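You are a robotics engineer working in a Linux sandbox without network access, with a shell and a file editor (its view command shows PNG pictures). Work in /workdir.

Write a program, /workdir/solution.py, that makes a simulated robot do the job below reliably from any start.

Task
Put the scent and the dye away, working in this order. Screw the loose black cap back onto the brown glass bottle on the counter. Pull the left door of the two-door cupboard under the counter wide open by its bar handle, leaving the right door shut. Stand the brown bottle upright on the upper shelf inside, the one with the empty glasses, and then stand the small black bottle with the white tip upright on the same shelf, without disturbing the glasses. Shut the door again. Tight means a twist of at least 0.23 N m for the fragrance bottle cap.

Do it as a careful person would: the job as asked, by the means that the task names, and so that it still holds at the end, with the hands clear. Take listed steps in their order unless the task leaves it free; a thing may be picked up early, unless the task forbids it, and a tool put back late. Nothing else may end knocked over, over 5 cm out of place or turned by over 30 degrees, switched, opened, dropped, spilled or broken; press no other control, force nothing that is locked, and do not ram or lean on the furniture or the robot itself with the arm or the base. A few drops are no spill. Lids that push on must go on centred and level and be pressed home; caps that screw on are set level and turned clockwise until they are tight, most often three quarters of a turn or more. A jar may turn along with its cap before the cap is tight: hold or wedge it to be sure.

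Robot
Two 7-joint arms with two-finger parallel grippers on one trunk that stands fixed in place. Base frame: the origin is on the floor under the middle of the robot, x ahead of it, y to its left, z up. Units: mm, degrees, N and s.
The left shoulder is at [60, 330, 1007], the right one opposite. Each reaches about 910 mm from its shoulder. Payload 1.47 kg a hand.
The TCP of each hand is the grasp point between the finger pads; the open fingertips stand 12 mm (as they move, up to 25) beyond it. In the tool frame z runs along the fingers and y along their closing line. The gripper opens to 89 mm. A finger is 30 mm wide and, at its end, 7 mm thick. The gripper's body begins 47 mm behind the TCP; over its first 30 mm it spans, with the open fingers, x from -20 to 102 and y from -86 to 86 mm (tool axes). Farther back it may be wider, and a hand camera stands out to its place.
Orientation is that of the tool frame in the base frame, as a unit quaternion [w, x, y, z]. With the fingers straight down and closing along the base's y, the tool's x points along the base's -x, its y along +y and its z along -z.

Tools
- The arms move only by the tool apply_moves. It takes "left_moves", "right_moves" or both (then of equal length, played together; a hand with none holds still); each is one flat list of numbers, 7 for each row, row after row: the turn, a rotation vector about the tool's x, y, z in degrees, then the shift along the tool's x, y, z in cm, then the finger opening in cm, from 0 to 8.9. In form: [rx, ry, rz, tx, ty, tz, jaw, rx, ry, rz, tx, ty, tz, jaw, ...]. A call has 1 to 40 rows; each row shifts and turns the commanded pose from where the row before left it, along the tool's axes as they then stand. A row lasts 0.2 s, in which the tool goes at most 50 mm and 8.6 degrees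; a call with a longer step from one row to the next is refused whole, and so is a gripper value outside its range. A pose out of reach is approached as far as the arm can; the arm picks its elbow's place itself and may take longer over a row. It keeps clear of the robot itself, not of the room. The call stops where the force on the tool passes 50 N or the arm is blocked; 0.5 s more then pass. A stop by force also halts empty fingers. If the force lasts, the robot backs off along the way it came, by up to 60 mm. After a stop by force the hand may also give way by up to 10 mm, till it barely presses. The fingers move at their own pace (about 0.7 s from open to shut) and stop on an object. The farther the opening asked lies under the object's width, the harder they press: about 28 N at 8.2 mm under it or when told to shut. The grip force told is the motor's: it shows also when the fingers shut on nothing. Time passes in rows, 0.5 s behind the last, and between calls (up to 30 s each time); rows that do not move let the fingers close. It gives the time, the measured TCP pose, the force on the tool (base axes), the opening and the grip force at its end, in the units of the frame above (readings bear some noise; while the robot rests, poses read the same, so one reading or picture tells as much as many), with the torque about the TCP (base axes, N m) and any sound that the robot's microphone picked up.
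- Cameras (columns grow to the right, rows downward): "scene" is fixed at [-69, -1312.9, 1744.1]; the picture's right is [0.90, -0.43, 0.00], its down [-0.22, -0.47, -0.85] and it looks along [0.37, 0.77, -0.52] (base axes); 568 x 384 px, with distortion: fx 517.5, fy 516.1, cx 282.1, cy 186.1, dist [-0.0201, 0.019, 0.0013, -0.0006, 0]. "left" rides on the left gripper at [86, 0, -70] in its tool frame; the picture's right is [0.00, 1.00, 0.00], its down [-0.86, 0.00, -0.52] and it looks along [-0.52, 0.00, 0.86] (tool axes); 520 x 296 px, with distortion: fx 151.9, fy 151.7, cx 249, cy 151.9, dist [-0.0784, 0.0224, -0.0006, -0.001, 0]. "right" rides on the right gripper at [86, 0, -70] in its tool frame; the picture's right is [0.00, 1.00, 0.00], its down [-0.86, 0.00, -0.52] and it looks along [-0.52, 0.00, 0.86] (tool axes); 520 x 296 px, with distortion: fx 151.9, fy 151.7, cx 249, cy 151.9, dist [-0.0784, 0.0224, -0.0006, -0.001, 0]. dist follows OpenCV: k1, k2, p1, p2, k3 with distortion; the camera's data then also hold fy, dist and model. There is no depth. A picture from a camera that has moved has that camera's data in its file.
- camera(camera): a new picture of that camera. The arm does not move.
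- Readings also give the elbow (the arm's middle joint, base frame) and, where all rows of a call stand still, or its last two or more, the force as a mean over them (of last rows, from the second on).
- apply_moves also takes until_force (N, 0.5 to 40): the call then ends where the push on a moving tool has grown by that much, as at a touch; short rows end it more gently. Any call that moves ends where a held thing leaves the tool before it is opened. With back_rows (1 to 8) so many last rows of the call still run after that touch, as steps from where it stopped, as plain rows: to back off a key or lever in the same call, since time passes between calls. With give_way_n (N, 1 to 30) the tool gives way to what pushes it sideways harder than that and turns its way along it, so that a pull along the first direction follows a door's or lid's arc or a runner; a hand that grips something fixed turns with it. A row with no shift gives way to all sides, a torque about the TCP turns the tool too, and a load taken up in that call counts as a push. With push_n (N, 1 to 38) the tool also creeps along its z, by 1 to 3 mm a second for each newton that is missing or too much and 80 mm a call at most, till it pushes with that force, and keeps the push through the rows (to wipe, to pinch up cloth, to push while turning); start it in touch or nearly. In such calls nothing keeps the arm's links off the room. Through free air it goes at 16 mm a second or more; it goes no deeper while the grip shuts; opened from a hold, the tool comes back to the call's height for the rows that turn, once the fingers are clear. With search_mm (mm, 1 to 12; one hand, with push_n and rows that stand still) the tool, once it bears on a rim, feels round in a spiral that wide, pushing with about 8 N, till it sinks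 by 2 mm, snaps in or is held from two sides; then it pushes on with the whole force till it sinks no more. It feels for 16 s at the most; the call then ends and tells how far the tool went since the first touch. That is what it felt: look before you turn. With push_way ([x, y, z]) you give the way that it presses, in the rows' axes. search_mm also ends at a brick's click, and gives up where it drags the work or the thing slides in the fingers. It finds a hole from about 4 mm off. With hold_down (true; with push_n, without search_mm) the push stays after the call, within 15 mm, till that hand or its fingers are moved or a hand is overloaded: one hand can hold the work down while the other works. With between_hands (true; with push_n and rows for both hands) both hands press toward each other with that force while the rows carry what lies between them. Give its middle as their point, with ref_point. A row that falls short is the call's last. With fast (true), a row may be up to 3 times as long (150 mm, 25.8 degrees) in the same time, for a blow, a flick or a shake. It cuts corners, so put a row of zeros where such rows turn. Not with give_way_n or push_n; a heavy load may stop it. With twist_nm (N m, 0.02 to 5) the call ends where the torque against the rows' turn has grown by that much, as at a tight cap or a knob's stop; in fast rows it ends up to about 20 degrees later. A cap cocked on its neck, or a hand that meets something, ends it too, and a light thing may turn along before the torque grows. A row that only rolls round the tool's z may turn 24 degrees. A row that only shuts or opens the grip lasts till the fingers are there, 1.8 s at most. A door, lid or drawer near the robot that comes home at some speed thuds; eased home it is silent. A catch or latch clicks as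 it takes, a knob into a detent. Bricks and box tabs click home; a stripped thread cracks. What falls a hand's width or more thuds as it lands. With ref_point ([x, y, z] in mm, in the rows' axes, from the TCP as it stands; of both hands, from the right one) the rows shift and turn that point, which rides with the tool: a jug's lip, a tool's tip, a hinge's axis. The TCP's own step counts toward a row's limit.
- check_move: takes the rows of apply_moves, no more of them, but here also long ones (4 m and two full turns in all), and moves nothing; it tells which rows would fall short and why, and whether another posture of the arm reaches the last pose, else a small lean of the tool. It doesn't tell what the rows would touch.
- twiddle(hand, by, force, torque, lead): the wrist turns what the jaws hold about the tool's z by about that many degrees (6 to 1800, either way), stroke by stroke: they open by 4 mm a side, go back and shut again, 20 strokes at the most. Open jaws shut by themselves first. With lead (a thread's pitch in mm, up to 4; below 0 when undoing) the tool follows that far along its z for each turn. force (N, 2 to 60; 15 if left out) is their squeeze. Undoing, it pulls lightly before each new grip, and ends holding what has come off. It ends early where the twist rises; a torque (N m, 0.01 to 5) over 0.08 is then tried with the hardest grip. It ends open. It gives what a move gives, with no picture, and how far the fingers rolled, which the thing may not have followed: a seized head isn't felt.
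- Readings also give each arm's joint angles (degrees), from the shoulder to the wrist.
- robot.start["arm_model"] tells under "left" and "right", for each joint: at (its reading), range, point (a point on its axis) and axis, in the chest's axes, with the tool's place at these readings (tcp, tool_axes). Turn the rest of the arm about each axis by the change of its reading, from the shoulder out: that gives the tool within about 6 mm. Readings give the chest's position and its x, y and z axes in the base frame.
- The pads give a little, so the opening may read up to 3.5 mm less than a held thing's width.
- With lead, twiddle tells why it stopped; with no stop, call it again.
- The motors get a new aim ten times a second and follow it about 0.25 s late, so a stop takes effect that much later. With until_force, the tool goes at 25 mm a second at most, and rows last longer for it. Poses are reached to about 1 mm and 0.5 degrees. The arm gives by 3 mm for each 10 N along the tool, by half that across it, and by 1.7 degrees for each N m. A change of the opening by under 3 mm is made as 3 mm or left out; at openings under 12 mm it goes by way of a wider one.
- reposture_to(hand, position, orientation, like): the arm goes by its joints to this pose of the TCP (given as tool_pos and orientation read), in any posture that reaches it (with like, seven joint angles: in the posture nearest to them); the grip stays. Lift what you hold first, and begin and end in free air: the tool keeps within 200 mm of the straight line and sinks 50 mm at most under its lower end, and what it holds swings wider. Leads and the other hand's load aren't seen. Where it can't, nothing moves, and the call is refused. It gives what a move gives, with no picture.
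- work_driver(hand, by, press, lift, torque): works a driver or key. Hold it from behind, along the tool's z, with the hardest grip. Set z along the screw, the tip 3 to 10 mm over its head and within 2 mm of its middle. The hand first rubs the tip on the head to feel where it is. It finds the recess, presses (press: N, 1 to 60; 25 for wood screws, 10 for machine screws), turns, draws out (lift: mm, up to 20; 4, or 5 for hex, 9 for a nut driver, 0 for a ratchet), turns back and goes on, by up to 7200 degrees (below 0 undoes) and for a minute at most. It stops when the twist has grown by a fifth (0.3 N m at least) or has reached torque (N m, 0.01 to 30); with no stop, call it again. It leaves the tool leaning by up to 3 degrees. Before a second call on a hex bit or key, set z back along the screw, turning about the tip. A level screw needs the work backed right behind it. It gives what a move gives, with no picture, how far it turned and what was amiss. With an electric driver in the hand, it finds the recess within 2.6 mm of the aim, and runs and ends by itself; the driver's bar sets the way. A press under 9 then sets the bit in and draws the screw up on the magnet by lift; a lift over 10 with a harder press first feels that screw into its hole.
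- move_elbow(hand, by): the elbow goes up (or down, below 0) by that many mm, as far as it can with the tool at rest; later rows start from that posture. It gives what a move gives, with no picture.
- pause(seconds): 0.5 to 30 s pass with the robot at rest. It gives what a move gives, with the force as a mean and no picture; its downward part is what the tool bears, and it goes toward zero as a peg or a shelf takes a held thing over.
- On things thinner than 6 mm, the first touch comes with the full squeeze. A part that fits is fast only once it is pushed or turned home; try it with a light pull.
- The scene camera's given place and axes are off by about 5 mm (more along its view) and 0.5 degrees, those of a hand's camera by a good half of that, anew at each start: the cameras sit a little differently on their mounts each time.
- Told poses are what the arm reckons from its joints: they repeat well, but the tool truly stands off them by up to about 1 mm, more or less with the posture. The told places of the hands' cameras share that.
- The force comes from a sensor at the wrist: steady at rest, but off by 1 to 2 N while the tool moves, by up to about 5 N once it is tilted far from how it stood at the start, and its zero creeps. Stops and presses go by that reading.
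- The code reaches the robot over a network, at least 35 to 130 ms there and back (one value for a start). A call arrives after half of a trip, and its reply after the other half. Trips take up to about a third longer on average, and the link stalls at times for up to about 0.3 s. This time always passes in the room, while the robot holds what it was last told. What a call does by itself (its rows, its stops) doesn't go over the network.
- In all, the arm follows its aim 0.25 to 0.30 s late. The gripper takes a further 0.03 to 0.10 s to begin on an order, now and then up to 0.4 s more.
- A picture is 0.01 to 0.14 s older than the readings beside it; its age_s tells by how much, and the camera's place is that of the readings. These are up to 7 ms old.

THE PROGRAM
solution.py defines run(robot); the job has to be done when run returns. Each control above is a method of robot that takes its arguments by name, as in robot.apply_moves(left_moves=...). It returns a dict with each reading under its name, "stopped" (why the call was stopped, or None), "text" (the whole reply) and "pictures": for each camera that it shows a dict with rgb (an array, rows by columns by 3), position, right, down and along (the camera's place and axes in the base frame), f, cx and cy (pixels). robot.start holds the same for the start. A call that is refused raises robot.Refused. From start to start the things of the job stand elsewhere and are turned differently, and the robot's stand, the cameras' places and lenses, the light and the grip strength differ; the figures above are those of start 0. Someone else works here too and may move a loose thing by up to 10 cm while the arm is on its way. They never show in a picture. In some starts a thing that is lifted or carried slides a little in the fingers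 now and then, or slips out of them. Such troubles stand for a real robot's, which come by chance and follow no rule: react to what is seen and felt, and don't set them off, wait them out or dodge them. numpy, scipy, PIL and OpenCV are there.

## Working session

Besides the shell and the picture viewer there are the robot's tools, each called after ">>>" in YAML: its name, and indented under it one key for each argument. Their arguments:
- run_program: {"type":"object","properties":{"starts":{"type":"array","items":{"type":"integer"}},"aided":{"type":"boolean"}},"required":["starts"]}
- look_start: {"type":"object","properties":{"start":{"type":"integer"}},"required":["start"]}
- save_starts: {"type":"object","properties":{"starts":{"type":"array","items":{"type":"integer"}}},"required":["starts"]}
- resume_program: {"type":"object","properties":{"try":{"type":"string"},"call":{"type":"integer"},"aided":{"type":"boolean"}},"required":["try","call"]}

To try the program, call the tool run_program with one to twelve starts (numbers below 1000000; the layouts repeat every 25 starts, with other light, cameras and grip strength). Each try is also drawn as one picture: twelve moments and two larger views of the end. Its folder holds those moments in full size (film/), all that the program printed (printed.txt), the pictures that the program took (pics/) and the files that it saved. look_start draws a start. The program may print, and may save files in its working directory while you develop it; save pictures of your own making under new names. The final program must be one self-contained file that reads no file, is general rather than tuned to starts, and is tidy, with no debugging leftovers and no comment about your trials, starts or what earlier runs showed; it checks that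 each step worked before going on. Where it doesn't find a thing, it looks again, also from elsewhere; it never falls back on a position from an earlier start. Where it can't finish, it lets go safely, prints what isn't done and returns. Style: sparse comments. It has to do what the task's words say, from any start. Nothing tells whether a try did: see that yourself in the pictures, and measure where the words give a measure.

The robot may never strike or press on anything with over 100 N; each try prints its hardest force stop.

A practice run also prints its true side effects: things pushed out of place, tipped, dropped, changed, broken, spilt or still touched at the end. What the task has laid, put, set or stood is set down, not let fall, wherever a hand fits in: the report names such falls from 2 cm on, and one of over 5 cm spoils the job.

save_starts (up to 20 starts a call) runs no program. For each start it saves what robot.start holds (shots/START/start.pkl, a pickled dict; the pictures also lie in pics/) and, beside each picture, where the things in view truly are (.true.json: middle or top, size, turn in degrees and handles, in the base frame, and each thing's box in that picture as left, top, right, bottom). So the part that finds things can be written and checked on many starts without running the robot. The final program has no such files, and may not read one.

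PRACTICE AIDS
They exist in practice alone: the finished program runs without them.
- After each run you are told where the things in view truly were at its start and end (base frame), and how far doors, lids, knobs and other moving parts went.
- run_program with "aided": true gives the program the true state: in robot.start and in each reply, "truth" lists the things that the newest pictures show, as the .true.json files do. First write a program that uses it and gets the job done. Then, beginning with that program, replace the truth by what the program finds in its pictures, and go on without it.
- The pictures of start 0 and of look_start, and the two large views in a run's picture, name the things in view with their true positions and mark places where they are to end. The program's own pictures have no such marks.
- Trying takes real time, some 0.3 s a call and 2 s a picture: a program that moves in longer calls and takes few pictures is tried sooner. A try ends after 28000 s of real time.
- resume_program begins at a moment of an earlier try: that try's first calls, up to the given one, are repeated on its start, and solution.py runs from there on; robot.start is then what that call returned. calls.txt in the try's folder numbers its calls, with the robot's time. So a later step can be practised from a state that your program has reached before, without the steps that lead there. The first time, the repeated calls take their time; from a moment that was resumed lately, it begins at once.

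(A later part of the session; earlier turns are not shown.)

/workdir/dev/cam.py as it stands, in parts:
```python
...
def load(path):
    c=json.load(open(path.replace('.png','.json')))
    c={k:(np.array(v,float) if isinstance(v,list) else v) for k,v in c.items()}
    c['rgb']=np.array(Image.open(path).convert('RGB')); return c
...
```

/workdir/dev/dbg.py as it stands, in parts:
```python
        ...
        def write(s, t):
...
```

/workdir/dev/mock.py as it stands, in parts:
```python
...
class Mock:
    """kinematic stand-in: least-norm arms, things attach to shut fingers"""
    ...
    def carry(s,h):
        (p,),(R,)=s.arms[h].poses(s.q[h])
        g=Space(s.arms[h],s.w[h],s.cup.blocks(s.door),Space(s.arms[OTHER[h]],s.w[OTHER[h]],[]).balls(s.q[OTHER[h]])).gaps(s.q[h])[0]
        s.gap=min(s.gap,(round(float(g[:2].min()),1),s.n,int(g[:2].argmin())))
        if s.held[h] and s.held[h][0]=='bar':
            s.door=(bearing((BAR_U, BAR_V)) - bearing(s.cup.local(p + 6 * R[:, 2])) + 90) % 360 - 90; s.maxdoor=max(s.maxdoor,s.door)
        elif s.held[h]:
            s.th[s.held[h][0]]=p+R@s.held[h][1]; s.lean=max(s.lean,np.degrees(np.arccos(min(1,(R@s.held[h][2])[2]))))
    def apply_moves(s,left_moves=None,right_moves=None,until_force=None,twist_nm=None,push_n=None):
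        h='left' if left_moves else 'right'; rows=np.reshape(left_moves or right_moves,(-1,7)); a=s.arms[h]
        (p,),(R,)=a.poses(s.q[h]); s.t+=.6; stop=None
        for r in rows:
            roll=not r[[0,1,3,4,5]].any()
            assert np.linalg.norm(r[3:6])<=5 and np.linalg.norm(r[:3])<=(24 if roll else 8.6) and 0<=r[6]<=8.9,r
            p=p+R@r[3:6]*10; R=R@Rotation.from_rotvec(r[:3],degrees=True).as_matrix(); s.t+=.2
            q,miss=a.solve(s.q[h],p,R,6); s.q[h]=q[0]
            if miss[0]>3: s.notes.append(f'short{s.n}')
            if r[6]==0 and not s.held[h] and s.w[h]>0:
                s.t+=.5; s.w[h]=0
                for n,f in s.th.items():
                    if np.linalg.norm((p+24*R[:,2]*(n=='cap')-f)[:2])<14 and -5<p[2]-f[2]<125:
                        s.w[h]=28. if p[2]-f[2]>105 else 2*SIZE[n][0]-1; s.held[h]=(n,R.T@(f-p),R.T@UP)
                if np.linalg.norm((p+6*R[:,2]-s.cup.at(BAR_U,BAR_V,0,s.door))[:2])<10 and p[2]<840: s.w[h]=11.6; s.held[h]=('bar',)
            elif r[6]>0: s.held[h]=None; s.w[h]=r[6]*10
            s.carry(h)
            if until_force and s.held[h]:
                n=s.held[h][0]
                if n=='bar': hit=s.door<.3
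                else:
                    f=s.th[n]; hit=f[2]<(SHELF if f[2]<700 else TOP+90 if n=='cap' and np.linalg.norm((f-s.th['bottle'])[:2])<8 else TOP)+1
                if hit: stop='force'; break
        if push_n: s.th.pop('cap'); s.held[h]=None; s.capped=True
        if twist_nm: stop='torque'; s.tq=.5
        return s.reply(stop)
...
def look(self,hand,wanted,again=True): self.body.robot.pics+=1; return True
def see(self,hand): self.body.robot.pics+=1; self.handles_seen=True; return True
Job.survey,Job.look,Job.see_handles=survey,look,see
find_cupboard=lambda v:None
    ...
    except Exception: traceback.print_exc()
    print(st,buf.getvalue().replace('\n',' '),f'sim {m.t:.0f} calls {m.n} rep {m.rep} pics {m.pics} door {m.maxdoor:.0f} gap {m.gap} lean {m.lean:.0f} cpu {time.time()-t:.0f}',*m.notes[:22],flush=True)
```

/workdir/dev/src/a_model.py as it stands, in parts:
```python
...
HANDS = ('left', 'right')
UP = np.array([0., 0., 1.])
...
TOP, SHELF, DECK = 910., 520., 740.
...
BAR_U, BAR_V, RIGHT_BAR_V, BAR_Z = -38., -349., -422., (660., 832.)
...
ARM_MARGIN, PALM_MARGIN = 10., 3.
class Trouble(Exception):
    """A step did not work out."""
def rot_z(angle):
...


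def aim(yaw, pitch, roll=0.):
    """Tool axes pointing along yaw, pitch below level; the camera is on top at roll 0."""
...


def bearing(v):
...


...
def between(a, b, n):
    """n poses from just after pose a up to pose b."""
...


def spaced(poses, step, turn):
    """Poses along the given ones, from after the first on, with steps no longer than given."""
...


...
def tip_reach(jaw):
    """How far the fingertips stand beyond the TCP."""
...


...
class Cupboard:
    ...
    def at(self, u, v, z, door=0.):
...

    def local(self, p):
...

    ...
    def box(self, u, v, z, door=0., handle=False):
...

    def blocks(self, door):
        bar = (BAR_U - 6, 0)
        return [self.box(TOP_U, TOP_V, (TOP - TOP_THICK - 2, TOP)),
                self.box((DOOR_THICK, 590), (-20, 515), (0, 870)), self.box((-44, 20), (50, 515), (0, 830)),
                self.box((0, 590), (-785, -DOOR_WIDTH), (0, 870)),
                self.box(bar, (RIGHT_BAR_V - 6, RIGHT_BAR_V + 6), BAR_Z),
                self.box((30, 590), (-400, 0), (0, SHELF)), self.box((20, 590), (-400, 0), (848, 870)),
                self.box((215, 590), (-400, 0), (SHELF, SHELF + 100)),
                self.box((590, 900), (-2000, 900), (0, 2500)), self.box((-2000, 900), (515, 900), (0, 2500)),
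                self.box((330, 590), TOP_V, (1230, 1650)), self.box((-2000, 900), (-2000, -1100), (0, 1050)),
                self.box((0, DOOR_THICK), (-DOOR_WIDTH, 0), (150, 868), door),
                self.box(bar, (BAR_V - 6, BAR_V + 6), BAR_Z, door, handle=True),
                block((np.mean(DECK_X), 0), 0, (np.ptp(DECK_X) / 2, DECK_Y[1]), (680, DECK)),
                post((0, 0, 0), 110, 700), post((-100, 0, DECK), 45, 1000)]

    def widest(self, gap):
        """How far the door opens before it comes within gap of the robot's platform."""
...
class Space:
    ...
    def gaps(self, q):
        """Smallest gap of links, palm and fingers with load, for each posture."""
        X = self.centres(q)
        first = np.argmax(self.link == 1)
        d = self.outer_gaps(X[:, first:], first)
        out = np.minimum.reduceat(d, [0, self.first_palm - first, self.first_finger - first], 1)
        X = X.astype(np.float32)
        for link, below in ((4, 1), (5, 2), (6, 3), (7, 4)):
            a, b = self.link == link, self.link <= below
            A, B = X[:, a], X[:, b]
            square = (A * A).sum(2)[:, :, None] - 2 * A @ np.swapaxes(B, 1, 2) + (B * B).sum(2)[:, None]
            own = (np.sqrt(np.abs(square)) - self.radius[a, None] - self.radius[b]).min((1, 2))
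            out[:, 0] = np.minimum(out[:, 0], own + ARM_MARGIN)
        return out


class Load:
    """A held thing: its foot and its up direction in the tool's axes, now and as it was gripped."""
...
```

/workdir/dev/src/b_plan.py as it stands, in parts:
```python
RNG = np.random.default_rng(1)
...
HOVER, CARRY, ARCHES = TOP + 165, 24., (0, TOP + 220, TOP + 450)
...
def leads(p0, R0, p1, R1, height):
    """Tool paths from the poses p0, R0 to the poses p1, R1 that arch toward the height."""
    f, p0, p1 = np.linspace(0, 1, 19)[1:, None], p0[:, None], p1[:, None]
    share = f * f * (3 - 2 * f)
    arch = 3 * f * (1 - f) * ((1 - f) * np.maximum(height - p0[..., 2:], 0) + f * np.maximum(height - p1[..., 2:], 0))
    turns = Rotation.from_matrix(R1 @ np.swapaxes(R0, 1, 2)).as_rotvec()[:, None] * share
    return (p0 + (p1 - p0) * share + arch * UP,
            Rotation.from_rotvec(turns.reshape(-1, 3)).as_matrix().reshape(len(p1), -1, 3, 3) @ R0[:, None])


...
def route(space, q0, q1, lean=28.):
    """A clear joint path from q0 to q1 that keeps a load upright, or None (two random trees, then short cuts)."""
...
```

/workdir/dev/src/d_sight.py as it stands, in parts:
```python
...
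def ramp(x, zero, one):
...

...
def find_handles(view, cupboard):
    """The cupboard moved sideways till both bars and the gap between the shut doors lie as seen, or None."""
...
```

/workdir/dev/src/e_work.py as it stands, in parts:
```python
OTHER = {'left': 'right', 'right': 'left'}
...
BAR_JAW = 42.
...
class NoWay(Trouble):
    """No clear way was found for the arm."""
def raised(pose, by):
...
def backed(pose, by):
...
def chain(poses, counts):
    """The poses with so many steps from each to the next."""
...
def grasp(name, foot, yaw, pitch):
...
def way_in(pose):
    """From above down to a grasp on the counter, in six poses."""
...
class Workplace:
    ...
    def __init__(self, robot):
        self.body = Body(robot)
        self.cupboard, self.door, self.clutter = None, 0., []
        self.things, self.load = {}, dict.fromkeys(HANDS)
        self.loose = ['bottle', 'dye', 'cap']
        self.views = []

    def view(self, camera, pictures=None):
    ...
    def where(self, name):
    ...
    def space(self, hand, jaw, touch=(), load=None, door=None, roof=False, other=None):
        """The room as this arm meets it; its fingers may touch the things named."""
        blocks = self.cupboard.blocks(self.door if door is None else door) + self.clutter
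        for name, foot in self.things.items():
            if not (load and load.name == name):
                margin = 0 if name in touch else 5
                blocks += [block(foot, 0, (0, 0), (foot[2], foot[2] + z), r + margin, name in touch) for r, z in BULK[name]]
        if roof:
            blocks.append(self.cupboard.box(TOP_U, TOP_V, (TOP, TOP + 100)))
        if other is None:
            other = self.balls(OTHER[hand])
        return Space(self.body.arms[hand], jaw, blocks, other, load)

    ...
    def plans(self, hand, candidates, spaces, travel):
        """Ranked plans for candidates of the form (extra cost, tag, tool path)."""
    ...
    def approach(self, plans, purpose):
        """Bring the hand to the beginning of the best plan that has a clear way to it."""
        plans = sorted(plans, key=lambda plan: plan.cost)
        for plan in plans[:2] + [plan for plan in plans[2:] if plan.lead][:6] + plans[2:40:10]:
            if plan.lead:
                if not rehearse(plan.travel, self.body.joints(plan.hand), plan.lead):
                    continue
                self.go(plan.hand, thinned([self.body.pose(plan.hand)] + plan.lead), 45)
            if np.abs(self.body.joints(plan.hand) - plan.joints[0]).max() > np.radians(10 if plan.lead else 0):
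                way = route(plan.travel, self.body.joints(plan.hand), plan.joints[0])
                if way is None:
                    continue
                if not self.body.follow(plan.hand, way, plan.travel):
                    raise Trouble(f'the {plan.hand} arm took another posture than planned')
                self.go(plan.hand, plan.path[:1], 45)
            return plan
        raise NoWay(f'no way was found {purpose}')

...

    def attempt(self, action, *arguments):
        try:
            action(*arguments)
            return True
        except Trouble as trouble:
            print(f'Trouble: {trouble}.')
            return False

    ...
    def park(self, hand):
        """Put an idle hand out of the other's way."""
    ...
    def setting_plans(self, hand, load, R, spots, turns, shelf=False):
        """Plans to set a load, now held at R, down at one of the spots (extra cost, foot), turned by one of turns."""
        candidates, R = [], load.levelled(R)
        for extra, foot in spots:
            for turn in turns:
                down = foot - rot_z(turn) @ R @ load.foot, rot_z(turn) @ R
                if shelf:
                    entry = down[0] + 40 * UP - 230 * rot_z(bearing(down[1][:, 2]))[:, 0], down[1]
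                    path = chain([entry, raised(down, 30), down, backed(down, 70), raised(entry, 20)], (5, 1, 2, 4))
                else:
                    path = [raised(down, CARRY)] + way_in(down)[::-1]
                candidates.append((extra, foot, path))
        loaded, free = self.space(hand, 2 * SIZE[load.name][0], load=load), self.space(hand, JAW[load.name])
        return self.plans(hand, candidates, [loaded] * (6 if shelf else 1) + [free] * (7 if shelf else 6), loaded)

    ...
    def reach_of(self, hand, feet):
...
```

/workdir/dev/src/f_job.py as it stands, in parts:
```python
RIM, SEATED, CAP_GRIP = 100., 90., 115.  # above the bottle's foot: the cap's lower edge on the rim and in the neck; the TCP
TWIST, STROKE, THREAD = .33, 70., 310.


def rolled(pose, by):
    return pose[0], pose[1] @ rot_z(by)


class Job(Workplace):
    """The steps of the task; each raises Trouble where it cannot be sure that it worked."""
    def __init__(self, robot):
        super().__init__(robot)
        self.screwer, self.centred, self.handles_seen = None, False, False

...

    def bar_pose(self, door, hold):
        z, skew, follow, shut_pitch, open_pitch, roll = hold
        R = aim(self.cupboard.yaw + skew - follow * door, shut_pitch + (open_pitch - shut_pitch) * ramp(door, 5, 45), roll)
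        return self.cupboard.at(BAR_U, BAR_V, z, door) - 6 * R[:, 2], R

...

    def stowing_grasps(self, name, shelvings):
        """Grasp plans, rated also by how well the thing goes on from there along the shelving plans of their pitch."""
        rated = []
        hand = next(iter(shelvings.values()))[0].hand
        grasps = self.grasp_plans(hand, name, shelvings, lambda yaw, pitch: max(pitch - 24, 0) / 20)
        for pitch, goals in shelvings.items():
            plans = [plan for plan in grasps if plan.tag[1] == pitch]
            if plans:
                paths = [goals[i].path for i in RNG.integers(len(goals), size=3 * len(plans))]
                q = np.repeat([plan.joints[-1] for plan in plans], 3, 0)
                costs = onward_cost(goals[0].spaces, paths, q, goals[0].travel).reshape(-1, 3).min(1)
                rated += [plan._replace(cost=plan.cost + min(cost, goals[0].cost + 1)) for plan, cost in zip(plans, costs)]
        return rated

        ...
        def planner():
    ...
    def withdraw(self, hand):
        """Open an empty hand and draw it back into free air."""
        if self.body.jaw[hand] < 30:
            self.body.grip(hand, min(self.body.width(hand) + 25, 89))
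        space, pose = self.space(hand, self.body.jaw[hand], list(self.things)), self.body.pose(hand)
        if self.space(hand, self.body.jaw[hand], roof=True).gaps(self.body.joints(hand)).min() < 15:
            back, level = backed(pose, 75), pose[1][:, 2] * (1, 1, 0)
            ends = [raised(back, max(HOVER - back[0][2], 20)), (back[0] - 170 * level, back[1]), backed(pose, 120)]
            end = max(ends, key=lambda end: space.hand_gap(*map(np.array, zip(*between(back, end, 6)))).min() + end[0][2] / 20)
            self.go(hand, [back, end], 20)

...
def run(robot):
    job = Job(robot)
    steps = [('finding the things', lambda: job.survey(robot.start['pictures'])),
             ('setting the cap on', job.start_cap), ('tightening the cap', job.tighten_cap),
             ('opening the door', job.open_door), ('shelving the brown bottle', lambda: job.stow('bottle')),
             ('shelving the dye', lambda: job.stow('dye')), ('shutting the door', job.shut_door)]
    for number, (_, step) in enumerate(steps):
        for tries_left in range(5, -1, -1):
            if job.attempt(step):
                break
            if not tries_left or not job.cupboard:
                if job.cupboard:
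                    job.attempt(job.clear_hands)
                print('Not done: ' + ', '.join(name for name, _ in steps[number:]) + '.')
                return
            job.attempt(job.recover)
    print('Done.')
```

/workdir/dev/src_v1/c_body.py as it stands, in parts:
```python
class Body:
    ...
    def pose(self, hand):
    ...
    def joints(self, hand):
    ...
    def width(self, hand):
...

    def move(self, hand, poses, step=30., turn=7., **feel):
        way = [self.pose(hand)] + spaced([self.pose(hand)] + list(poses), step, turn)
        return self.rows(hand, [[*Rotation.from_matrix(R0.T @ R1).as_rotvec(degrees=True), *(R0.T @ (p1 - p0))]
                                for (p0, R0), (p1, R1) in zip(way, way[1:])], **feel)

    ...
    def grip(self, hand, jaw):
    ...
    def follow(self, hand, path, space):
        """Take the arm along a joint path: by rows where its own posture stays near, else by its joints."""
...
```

View /workdir/runs/031_start5/film.png

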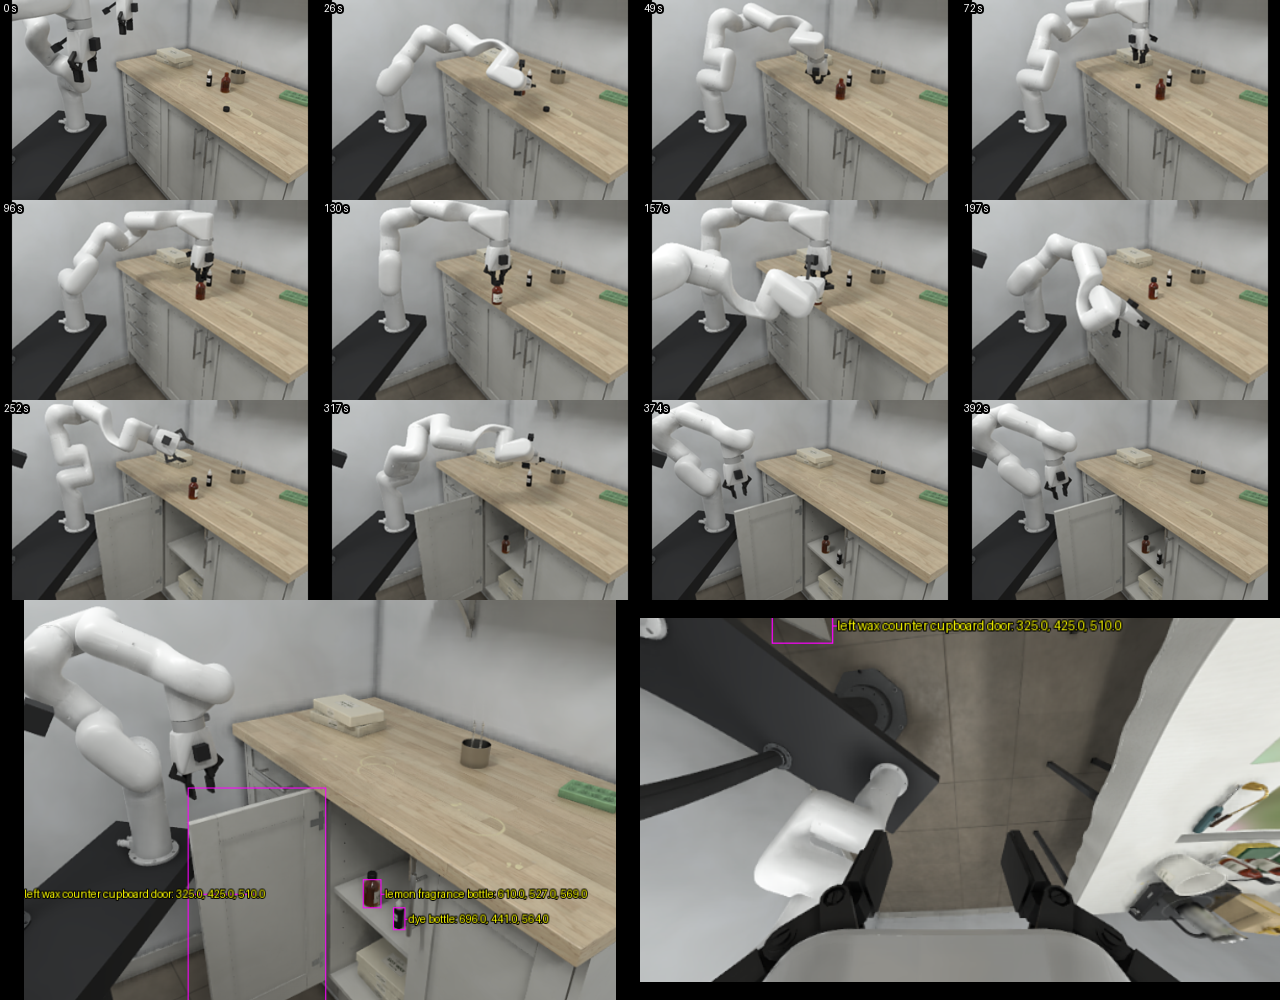

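```bash
cd /workdir; cat > dev/t13.py <<'EOF'
import sys
args=sys.argv[1:]; sys.argv=sys.argv[:1]
exec(open('dev/mock.py').read())
st=int(args[0]); front=float(args[1])
m=Mock(st); m.s=st; j=Job(m); j.cupboard=m.cup; j.door=min(m.cup.widest(8),88); hand=args[2]
j.park(OTHER[hand])
for pitch in (28,40):
    p,R0=grasp('dye',np.zeros(3),0,pitch); load=Load('dye',-R0.T@p,R0.T@UP)
    print('pitch',pitch)
    for u in (65,100,140):
        row=[]
        for v in (-90,-140,-190,-240,-290,-340):
            C=[]; foot=j.cupboard.at(u,v,SHELF)
            for turn in range(-54,55,9):
                R=rot_z(turn+m.cup.yaw)@R0; down=foot-R@load.foot,R
                d=230 if front>200 else min((u+front)/np.cos(np.radians(turn)),260)
                entry=down[0]+40*UP-d*rot_z(bearing(R[:,2]))[:,0],R
                C.append((0,turn,chain([entry, raised(down, 30), down, backed(down, 70), raised(entry, 20)], (5, 1, 2, 4))))
            loaded,free=j.space(hand,28,load=load),j.space(hand,58)
            P=j.plans(hand,C,[loaded]*6+[free]*7,loaded)
            row.append('%4.1f %3d n%-3d'%(P[0].cost,P[0].tag,len(P)) if P else '     -       ')
        print(u,' | '.join(row),flush=True)
EOF
export OMP_NUM_THREADS=1 OPENBLAS_NUM_THREADS=1; (python3 dev/t13.py 7 230 right > /tmp/a.txt &  python3 dev/t13.py 7 70 right > /tmp/b.txt; wait); cat /tmp/a.txt /tmp/b.txt;  (python3 dev/t13.py 17 230 right > /tmp/a.txt &  python3 dev/t13.py 17 70 right > /tmp/b.txt; wait); cat /tmp/a.txt /tmp/b.txt
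```

```text
pitch 28
65  2.1  54 n11  |  5.3  54 n10  |      -        |  6.0  36 n1   |      -        |      -       
100  5.1  54 n19  |  5.4  45 n6   |      -        |      -        |      -        |      -       
140  5.2  36 n22  |  5.0  27 n10  |  5.2  18 n6   |  5.7  18 n3   |      -        |      -       
pitch 40
65  2.9  54 n22  |  3.6  45 n24  |  3.6  45 n8   |      -        |      -        |      -       
100  3.2  27 n22  |  5.1  27 n11  |  4.0  36 n3   |      -        |      -        |      -       
140  2.9  27 n19  |  2.5  27 n9   |  3.1  18 n7   |      -        |      -        |      -       
pitch 28
65  2.1  54 n34  |  4.8  45 n41  |  3.7  36 n24  |  3.3  18 n15  |  5.2   9 n12  |      -       
100  3.2  54 n32  |  5.2  45 n19  |  4.9  18 n8   |  3.4  18 n5   |  5.0   9 n4   |      -       
140  5.2  36 n23  |  5.1  27 n10  |  5.6  18 n6   |  5.8  18 n1   |  6.2   9 n1   |      -       
pitch 40
65  2.8  45 n47  |  2.7  27 n30  |  2.6  27 n51  |  2.6  18 n47  |  4.0  18 n21  |      -       
100  4.4  36 n29  |  2.5  27 n29  |  2.8  18 n27  |  3.4  18 n15  |  5.3   0 n8   |      -       
140  2.9  27 n18  |  2.5  27 n12  |  2.7  18 n10  |  5.3   9 n3   |      -        |      -       
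pitch 28
65  5.8  18 n1   |  3.3  54 n11  |  5.0   0 n2   |  5.8 -18 n2   |  5.4  -9 n5   |      -       
100  5.8  54 n11  |  5.7   0 n4   |  5.3   0 n2   |  5.2   0 n5   |  4.6  -9 n5   |      -       
140  5.7   9 n15  |  5.2  18 n13  |  5.0   9 n7   |  5.5  -9 n2   |      -        |      -       
pitch 40
65  5.5  45 n3   |  3.0  54 n13  |  5.2  -9 n5   |  5.4   0 n3   |  5.2  -9 n6   |  5.9 -36 n2  
100  5.4   9 n9   |  5.0   0 n7   |  5.5  -9 n6   |  5.8   0 n3   |  4.9 -18 n8   |      -       
140  5.3   9 n18  |  4.8   9 n7   |  5.4   0 n3   |  4.8  -9 n3   |  5.4  -9 n3   |      -       
pitch 28
65  5.0  18 n21  |  3.3  54 n23  |  4.8   0 n16  |  4.2   0 n20  |  4.2  -9 n21  |      -       
100  5.4  18 n15  |  4.9  18 n10  |  4.6   9 n10  |  4.9   0 n13  |  4.4  -9 n13  |      -       
140  5.2  18 n11  |  5.2   9 n13  |  4.9   9 n8   |  5.5   0 n2   |  5.1  -9 n2   |      -       
pitch 40
65  4.6  18 n39  |  3.0  54 n59  |  4.5   0 n41  |  4.5  -9 n40  |  4.5 -18 n18  |  6.2 -36 n4  
100  4.7  18 n14  |  4.5   9 n19  |  4.5   0 n12  |  4.8  -9 n19  |  4.6 -18 n15  |  6.2 -36 n1  
140  5.1  18 n24  |  4.8   0 n10  |  4.8   0 n11  |  4.7  -9 n9   |  5.0 -18 n10  |      -       
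```

```bash
cd /workdir; python3 - <<'EOF'
p='dev/src/a_model.py'; s=open(p).read()
s=s.replace("    def blocks(self, door):\n","    def blocks(self, door, touch=()):\n")
s=s.replace("""(150, 868), door),
                self.box(bar, (BAR_V - 6, BAR_V + 6), BAR_Z, door, handle=True),""","""(150, 868), door, 'door' in touch),
                self.box(bar, (BAR_V - 6, BAR_V + 6), BAR_Z, door, 'bar' in touch),""")
s=s.replace("""        for link, below in ((4, 1), (5, 2), (6, 3), (7, 4)):
            a, b = self.link == link, self.link <= below
""","""        for a, below, spare in ((self.link == 4, 1, ARM_MARGIN), (self.link == 5, 2, ARM_MARGIN), (self.link == 6, 3, ARM_MARGIN),
                                (self.link == 7, 4, ARM_MARGIN), (self.link >= 5, 0, -ARM_MARGIN)):
            b = self.link <= below
""").replace("out[:, 0], own + ARM_MARGIN)","out[:, 0], own + spare)")
open(p,'w').write(s)

p='dev/src/b_plan.py'; s=open(p).read()
s=s.replace('''    share = f * f * (3 - 2 * f)
''','''    share = f + f * (1 - f) * np.clip((p0 - p1)[..., 2:] / 300, -1, 1) * (height > 0)
    share = share * share * (3 - 2 * share)
''')
s=s.replace('''    return (p0 + (p1 - p0) * share + arch * UP,
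''','''    return (p0 + (p1 - p0) * np.where(UP, f * f * (3 - 2 * f), share) + arch * UP,
''')
s=s.replace('that arch toward the height."""','that arch toward the height and are steep at the lower end."""')
open(p,'w').write(s)

p='dev/src/c_body.py'; s=open(p).read()
s=s.replace('''    def move(self, hand, poses, step=30., turn=7., **feel):
        way = [self.pose(hand)] + spaced([self.pose(hand)] + list(poses), step, turn)
''','''    def move(self, hand, poses, step=30., turn=7., aimed=None, **feel):
        """Go along the poses; aimed is the pose last asked for, where a force holds the tool off it."""
        way = [aimed or self.pose(hand)]
        way += spaced(way + list(poses), step, turn)
''')
open(p,'w').write(s)

p='dev/src/e_work.py'; s=open(p).read()
s=s.replace("self.cupboard.blocks(self.door if door is None else door) + self.clutter","self.cupboard.blocks(self.door if door is None else door, touch) + self.clutter")
s=s.replace('''        self.views = []
''','''        self.views, self.setbacks = [], 0
''')
s=s.replace('''        plans = sorted(plans, key=lambda plan: plan.cost)
''','''        plans = sorted(plans, key=lambda plan: plan.cost + RNG.normal(0, .25 * self.setbacks))
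''')
a=s.index("            if np.abs(self.body.joints(plan.hand) - plan.joints[0]).max() > np.radians(10"); b=s.index("    def attempt(self")
s=s[:a]+'''                if np.abs(self.body.joints(plan.hand) - plan.joints[0]).max() < np.radians(10):
                    return plan
            for _ in range(3):
                way = route(plan.travel, self.body.joints(plan.hand), plan.joints[0])
                if way is None:
                    break
                if self.body.follow(plan.hand, way, plan.travel):
                    self.go(plan.hand, plan.path[:1], 45)
                    return plan
        raise NoWay(f'no way was found {purpose}')

    def go(self, hand, poses, step=30., **how):
        if self.body.move(hand, poses, step, **how):
            raise Trouble(f"the {hand} hand was stopped ({self.body.now['stopped']})")

'''+s[b:]
s=s.replace('''                if shelf:
                    entry = down[0] + 40 * UP - 230 * rot_z(bearing(down[1][:, 2]))[:, 0], down[1]
                    path = chain([entry, raised(down, 30), down, backed(down, 70), raised(entry, 20)], (5, 1, 2, 4))
                else:
                    path = [raised(down, CARRY)] + way_in(down)[::-1]
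                candidates.append((extra, foot, path))
''','''                ahead = rot_z(bearing(down[1][:, 2]))[:, 0]
                for front in (80, 140) * shelf:
                    depth = (self.cupboard.local(foot)[0] + front) / (ahead @ rot_z(self.cupboard.yaw)[:, 0])
                    entry = down[0] + 40 * UP - min(depth, 290) * ahead, down[1]
                    candidates.append((extra, foot, chain([entry, raised(down, 30), down, backed(down, 70), raised(entry, 20)],
                                                          (5, 1, 2, 4))))
                if not shelf:
                    candidates.append((extra, foot, [raised(down, CARRY)] + way_in(down)[::-1]))
''')
open(p,'w').write(s)

p='dev/src/f_job.py'; s=open(p).read()
a=s.index('    def bar_pose('); b=s.index('    def stowing_grasps(')
s=s[:a]+'''    def door_axes(self, door, way, pitch):
        return aim(self.cupboard.yaw + way.skew - way.follow * door, pitch, way.roll)

    def bar_pose(self, door, pull, pitch):
        R = self.door_axes(door, pull, pitch)
        return self.cupboard.at(BAR_U, BAR_V, pull.z, door) - 6 * R[:, 2], R

    def pulling_plans(self, hand, end):
        """Plans to pull the door by its bar to the angle end, with a steeper grip from some share of the way on."""
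        pulls = [Pull(0, 1, roll, first, last, 819, share) for first in (24, 33, 42) for last in (45, 60, 75, 88)
                 for roll in (0, 180) for share in (.2, .4)]
        pulls += [Pull(skew, follow, roll, first, last, 765, .4) for skew in (-30, -15, 0, 15, 30) for follow in (.3, .6, 1)
                  for first, last in ((20, 20), (40, 40), (40, 52)) for roll in (0, 180)]
        plans = []
        for share in (.2, .4):
            angles = self.door + (end - self.door) * np.r_[np.linspace(0, share, 4), [share] * 2, np.linspace(share, 1, 7)]
            candidates = []
            for pull in (pull for pull in pulls if pull.share == share):
                arc = [self.bar_pose(angle, pull, pitch) for angle, pitch in
                       zip(angles, np.interp(range(len(angles)), (3, 6), (pull.first, pull.last)))]
                candidates.append((0, pull, between(backed(arc[0], 165), arc[0], 3) + arc[1:] + [backed(arc[-1], 70)]))
            spaces = [self.space(hand, BAR_JAW, ['bar'], door=angle) for angle in (self.door, self.door, *angles, end)]
            plans += self.plans(hand, candidates, spaces, self.space(hand, BAR_JAW, roof=True))
        return plans

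    def door_plans(self, planner, goal, jaw):
        """The plans of the nearest hand that takes the door to the goal angle, or else part of the way; and how far."""
        hands = sorted(HANDS, key=lambda hand: self.reach_of(hand, self.cupboard.at(BAR_U, BAR_V, 0, min(self.door, goal))))
        for share in (1, .93, .75, .55, .35):
            for hand in hands:
                self.park(OTHER[hand])
                end = self.door + (goal - self.door) * share
                plans = planner(hand, end)
                if plans:
                    self.body.jaw[hand] = jaw
                    return plans, end
        raise NoWay('no way was found to move the door')

    def see_handles(self, hand):
        """Place the cupboard exactly by its handles; tells whether they were about where thought."""
        seen = find_handles(self.view(hand), self.cupboard)
        if seen is None:
            raise Trouble('the handles were not seen')
        shift, self.cupboard = np.linalg.norm(seen.hinge - self.cupboard.hinge), seen
        return shift < 12

    def feel_bar(self, hand):
        if not 7 < self.body.width(hand) < 17:
            raise Trouble('the bar is not in the fingers')

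    def pull(self, hand, pull, end):
        """Grip the bar, which shows its place exactly, and take it round the hinge."""
        self.go(hand, [backed(self.bar_pose(self.door, pull, pull.first), 110)])
        for pitch, share in ((pull.first, pull.share), (pull.last, 1))[pull.first == pull.last:]:
            self.go(hand, [self.bar_pose(self.door, pull, pitch)], 22)
            aimed = self.body.pose(hand)
            self.body.grip(hand, 0)
            self.feel_bar(hand)
            self.cupboard.hinge += (self.body.pose(hand)[0] - aimed[0]) @ aimed[1][:, 1] * aimed[1][:, 1] * (1, 1, 0)
            angles = self.door + (end - self.door) * share * (1 - np.cos(np.linspace(0, np.pi, int(12 + 8 * share)))) / 2
            try:
                self.go(hand, [self.bar_pose(angle, pull, pitch) for angle in angles], 45, aimed=aimed)
            finally:
                p, R = self.body.pose(hand)
                self.door = (bearing((BAR_U, BAR_V)) - bearing(self.cupboard.local(p + 6 * R[:, 2])) + 90) % 360 - 90
            self.feel_bar(hand)
            self.body.grip(hand, BAR_JAW)
        self.go(hand, [backed(self.body.pose(hand), 70)])

    def open_door(self):
        if self.door:
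            self.shut_door()
        elif not self.setbacks:
            self.cupboard = find_cupboard(self.views) or self.cupboard
        for _ in range(5):
            goal = min(self.cupboard.widest(8), 88)
            if self.door > goal - 7:
                return
            plans, end = self.door_plans(self.pulling_plans, goal, BAR_JAW)
            plan = self.approach(plans, 'to the handle')
            if self.door or self.see_handles(plan.hand):
                self.pull(plan.hand, plan.tag, end)
        raise Trouble('the door did not open')

    def push_pose(self, door, push):
        """The pose in which the shut fingers' tips touch the door's face."""
        open_by = ramp(door, 5, 45)
        R = self.door_axes(door, push, push.last + (push.first - push.last) * open_by)
        inward = rot_z(self.cupboard.yaw - door)[:, 0]
        reach = max(inward @ R @ (x, y, tip_reach(0)) for x in (-15, 15) for y in (-7, 7))
        return self.cupboard.at(0, push.v, 790 + 60 * open_by, door) - reach * inward, R

    def pushing_plans(self, hand, end):
        pushes = [Push(skew, follow, roll, first, last, v) for skew in (-30, 0, 30) for follow in (.4, 1) for roll in (0, 180)
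                  for first in (30, 50, 70, 88) for last in (15, 38) for v in (-200, -290)]
        angles = np.r_[self.door + DOOR_DOUBT + 6, np.linspace(self.door, end, 10)]
        candidates = []
        for push in pushes:
            arc = [self.push_pose(angle, push) for angle in angles]
            candidates.append((0, push, arc + [backed(arc[-1], 90)]))
        travel = self.space(hand, 0, roof=True)
        travel.fixed += self.cupboard.blocks(self.door + DOOR_DOUBT)[-5:-3]
        return self.plans(hand, candidates, [travel] + [self.space(hand, 0, ['door'], door=angle) for angle in (*angles[1:], end)],
                          travel)

    def shut_door(self):
        """Push the door home with the fingertips, slowly at first and last, till it stands firm in its frame."""
        for _ in range(5):
            plans, end = self.door_plans(self.pushing_plans, 0, 0.)
            plan = self.approach(plans, 'to the door')
            hand, push = plan.hand, plan.tag
            self.body.grip(hand, 0)
            first, last = self.door + DOOR_DOUBT + 6, max(end, 5)
            try:
                self.go(hand, [self.push_pose(last + (first - last) * (1 + np.cos(x)) / 2, push) for x in np.linspace(0, np.pi, 36)])
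            finally:
                self.door = np.clip(-90 - bearing(self.cupboard.local(self.body.pose(hand)[0] + 25 * self.body.pose(hand)[1][:, 2])), 1, 94)
            firm = not end and self.body.move(hand, [self.push_pose(angle, push) for angle in (0, -6)], 4, until_force=10.)
            if firm and self.cupboard.local(self.body.pose(hand)[0])[0] > self.cupboard.local(self.push_pose(0, push)[0])[0] - 9:
                self.door = 0.
            self.go(hand, [backed(self.body.pose(hand), 90)])
            if not self.door:
                return
        raise Trouble('the door did not shut')

    def shelving_plans(self, hand, load, R):
        spots = [((load.name == 'bottle') * (.6 - abs(v + 215) / 170 + .3 * (u < 110)) + .2 * (u < 90), self.cupboard.at(u, v, SHELF))
                 for v in range(-115, -316, -40) for u in (75, 105, 135)]
        return self.setting_plans(hand, load, R, spots, self.cupboard.yaw - bearing(R[:, 2]) + np.arange(-45, 46, 9), True)

'''+s[b:]
s=s.replace('''TWIST, STROKE, THREAD = .33, 70., 310.
''','''TWIST, STROKE, THREAD = .33, 70., 310.
DOOR_DOUBT = 6.
# Ways to work the door: the tool's turn off the door's normal, the share of the door's turn that it follows,
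# its roll, its first and last pitch, and where it touches.
Pull = namedtuple('Pull', 'skew follow roll first last z share')
Push = namedtuple('Push', 'skew follow roll first last v')
''')
s=s.replace("self.screwer, self.centred, self.handles_seen = None, False, False","self.screwer, self.centred = None, False")
s=s.replace("self.space(hand, self.body.jaw[hand], list(self.things)), self.body.pose(hand)","self.space(hand, self.body.jaw[hand], [*self.things, 'bar', 'door']), self.body.pose(hand)")
s=s.replace('''        for tries_left in range(5, -1, -1):
            if job.attempt(step):
                break
            if not tries_left or not job.cupboard:''','''        for job.setbacks in range(TRIES):
            if job.attempt(step):
                break
            if job.setbacks == TRIES - 1 or not job.cupboard:''')
s=s.replace("DOOR_DOUBT = 6.\n","DOOR_DOUBT, TRIES = 6., 6\n")
open(p,'w').write(s)

p='dev/mock.py'; s=open(p).read()
s=s.replace("s.cup.blocks(s.door),Space","s.cup.blocks(s.door,['bar','door']),Space")
s=s.replace("""        elif s.held[h]:
            s.th""","""        elif not s.held[h] and s.w[h]==0:
            for x in (-15,15):
                t=s.cup.local(p+R@(x,0,24.2)); a=(-bearing(t))%360-90
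                if t[2]<868 and 120<np.hypot(*t[:2])<385 and s.door-8<a<s.door: s.door=max(a,0); s.firm=a<-.5
        elif s.held[h]:
            s.th""")
s=s.replace("""            if until_force and s.held[h]:""","""            if until_force and getattr(s,'firm',0): stop='force'; s.firm=0; break
            if until_force and s.held[h]:""")
s=s.replace("self.handles_seen=True; ","")
s=s.replace("door {m.maxdoor:.0f} gap","door {m.maxdoor:.0f}/{m.door:.0f} gap")
open(p,'w').write(s)
EOF
export OMP_NUM_THREADS=1 OPENBLAS_NUM_THREADS=1; (V=1 python3 dev/mock.py 5 7 > /tmp/a.txt &  V=1 python3 dev/mock.py 1 17 > /tmp/b.txt; wait); cat /tmp/a.txt /tmp/b.txt | grep -A12 "to the handle" | cut -c1-220
```

```text
   right to the handle n4 cost 4.0 lead False dt 29 tag [  0.   1. 180.  33.  88. 819.   0.] q [  -6.  102.   97.   88. -141.   52. -132.] #90
   right to park the right hand n240 cost 1.8 lead False dt 31 tag  q [ 13. -32. -11.  97.  -7. 114. -39.] #118
   left to the bottle n307 cost 2.5 lead True dt 3 tag [82. 36.] q [-109.  -58.   88.   95.    8.   65.   71.] #119
   left to set the bottle down n244 cost 1.1 lead True dt 5 tag [632. 582. 520.] q [-101.  -90.  129.  111.   27.   29.  100.] #124
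   left to the dye n250 cost 2.7 lead True dt 5 tag [73. 36.] q [-132.  -51.   99.   91.    7.   43.   58.] #130
   left to set the dye down n262 cost 1.2 lead True dt 6 tag [667. 504. 520.] q [-98. -89. 130. 112.  23.  22. 100.] #135
   left to the door n88 cost 2.1 lead True dt 8 tag [   0.    0.  180.   88.   15. -200.] q [-82. -53.  55. 165.  49.  62. 116.] #141
Done.
5  sim 275 calls 145 rep 18 pics 32 door 88/0 gap (4.5, 97, 1) lean 5 cpu 103 [0] to set the bottle down:4.3 fetch-bottle-l fetch-cap-l [78] to the other hand:4.2 [45] [55] [52] [24] [20]
   left to park the left hand n293 cost 0.3 lead True dt 2 tag  q [  33.  -35.  -20.   97.  -13.  116. -130.] #1
   right to the bottle n482 cost 1.2 lead True dt 6 tag [47. 28.] q [ 50.  34. -38.  83.  89.  35. -84.] #2
   right to set the bottle down n329 cost 1.7 lead True dt 3 tag [558. -11. 910.] q [  36.   30.  -31.   95.   75.   89. -125.] #7
   right to the bottle n230 cost 1.2 lead True dt 3 tag 90 q [  58.   30.  -41.   62.   20.   93. -113.] #12
--
   right to the handle n169 cost 2.5 lead False dt 25 tag [  0.   1. 180.  42.  75. 819.   0.] q [  53.  -30.  -24.  166. -100.   32.  -65.] #63
   right to the bottle n300 cost 3.4 lead True dt 5 tag [53. 28.] q [ 90. -35. -60. 146.   8.  -4. -42.] #74
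   right to set the bottle down n43 cost 2.8 lead True dt 4 tag [598.  64. 520.] q [ 70.  90. -25. 124.  14. -83.  38.] #79
   right to the dye n231 cost 5.1 lead False dt 26 tag [70. 36.] q [ 36.  11.  -5. 104.  63.  36. -83.] #97
   right to set the dye down n46 cost 3.1 lead True dt 5 tag [598. -16. 520.] q [ 58.  81. -18. 132.  11. -78.  29.] #102
   right to the door n194 cost 1.8 lead False dt 24 tag [ -30.    0.  180.   70.   15. -290.] q [ 74.  26.   2. 101. -15.  69. -35.] #117
Done.
7  sim 241 calls 121 rep 14 pics 26 door 67/0 gap (4.6, 41, 1) lean 0 cpu 87 [0] fetch-bottle-r [63] [28] [48] [22] to the dye:5.1 [44] [37]
   left to park the left hand n303 cost 0.2 lead True dt 2 tag  q [  46.  -38.  -25.   96.  -18.  118. -123.] #1
   right to the bottle n533 cost 1.3 lead True dt 6 tag [39. 28.] q [ 40.  17. -29. 101.  87.  27. -92.] #2
   right to set the bottle down n312 cost 1.8 lead True dt 2 tag [643. -91. 910.] q [  32.   19.  -26.  110.   88.   57. -118.] #7
   right to the cap n272 cost 1.2 lead True dt 3 tag [30. 76.] q [ 34.  26. -37.  74.  23.  73. -33.] #12
   right to set the cap down n344 cost 0.9 lead True dt 1 tag [ 688. -251.  910.] q [ 35.  26. -37.  93.  26.  56. -39.] #16
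--
   right to the handle n127 cost 2.1 lead False dt 25 tag [  0.   1. 180.  33.  75. 819.   0.] q [  36.   -6.  -11.  151. -130.   29.  -33.] #72
   right to the bottle n319 cost 2.6 lead True dt 6 tag [-48.  28.] q [ 69.  28. -27.  84. -51.  80. 105.] #83
   right to set the bottle down n117 cost 2.4 lead True dt 5 tag [ 698. -136.  520.] q [ 73.  65. -19. 103. -76.  47. 162.] #88
   right to the dye n277 cost 3.1 lead False dt 23 tag [-29.  28.] q [  25.   57.   65.   57. -111.  102.   96.] #108
   right to set the dye down n162 cost 1.4 lead True dt 5 tag [698.  24. 520.] q [  12.   76.   41.  114. -145.   86.  147.] #113
   right to the door n232 cost 1.0 lead True dt 7 tag [ -30.    0.  180.   88.   15. -290.] q [ 25.  66.  73.  73. -63.  84. -17.] #119
Done.
1  sim 235 calls 123 rep 12 pics 27 door 88/0 gap (5.3, 50, 1) lean 0 cpu 95 [0] fetch-bottle-r fetch-cap-r [73] [28] [48] [24] [41] [20]
   left to park the left hand n293 cost 0.3 lead True dt 3 tag  q [  27.  -34.  -18.   97.  -11.  115. -123.] #1
   right to the bottle n222 cost 1.2 lead True dt 6 tag [20. 28.] q [ 55. -62. -94.  84.  -3.  65. -76.] #2
   right to set the bottle down n318 cost 4.5 lead True dt 1 tag [ 337. -861.  910.] q [ 48. -69. -98.  90.  -6.  64. -85.] #7
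   right to the bottle n236 cost 1.3 lead True dt 3 tag 90 q [  83.  -43. -112.   57.  -40.  101.  -89.] #12
   right to the cap n238 cost 1.0 lead True dt 1 tag -90 q [  80.  -22. -114.   84.  -20.   87.   -4.] #20
--
   right to the handle n76 cost 2.6 lead False dt 25 tag [-30.   0. 180.  20.  20. 765.   0.] q [ 18.   8. -10. 164. -94.  68.  -8.] #78
   right to the bottle n289 cost 4.4 lead False dt 23 tag [-91.  28.] q [-25.   4.  -5. 121. 101. -52. -66.] #93
   right to set the bottle down n55 cost 2.6 lead True dt 6 tag [ 610. -518.  520.] q [  0.  83.   6. 124.  35. -87.  12.] #98
   right to the dye n209 cost 3.8 lead True dt 6 tag [-56.  28.] q [ -1.  26.  -1.  88. 108. -48. -82.] #104
   right to set the dye down n67 cost 2.4 lead True dt 7 tag [ 497. -631.  520.] q [  8.  82.   4. 122.  64. -75.  23.] #109
   right to the door n125 cost 1.9 lead False dt 27 tag [ -30.    0.  180.   50.   15. -200.] q [ 36.  39. -13.  86. -17.  88. -36.] #122
Done.
17  sim 262 calls 126 rep 16 pics 31 door 88/0 gap (11.6, 114, 0) lean 21 cpu 90 [0] to set the bottle down:4.5 fetch-bottle-r [61] [53] [42] to the bottle:4.4 [41] [25] [39]
```

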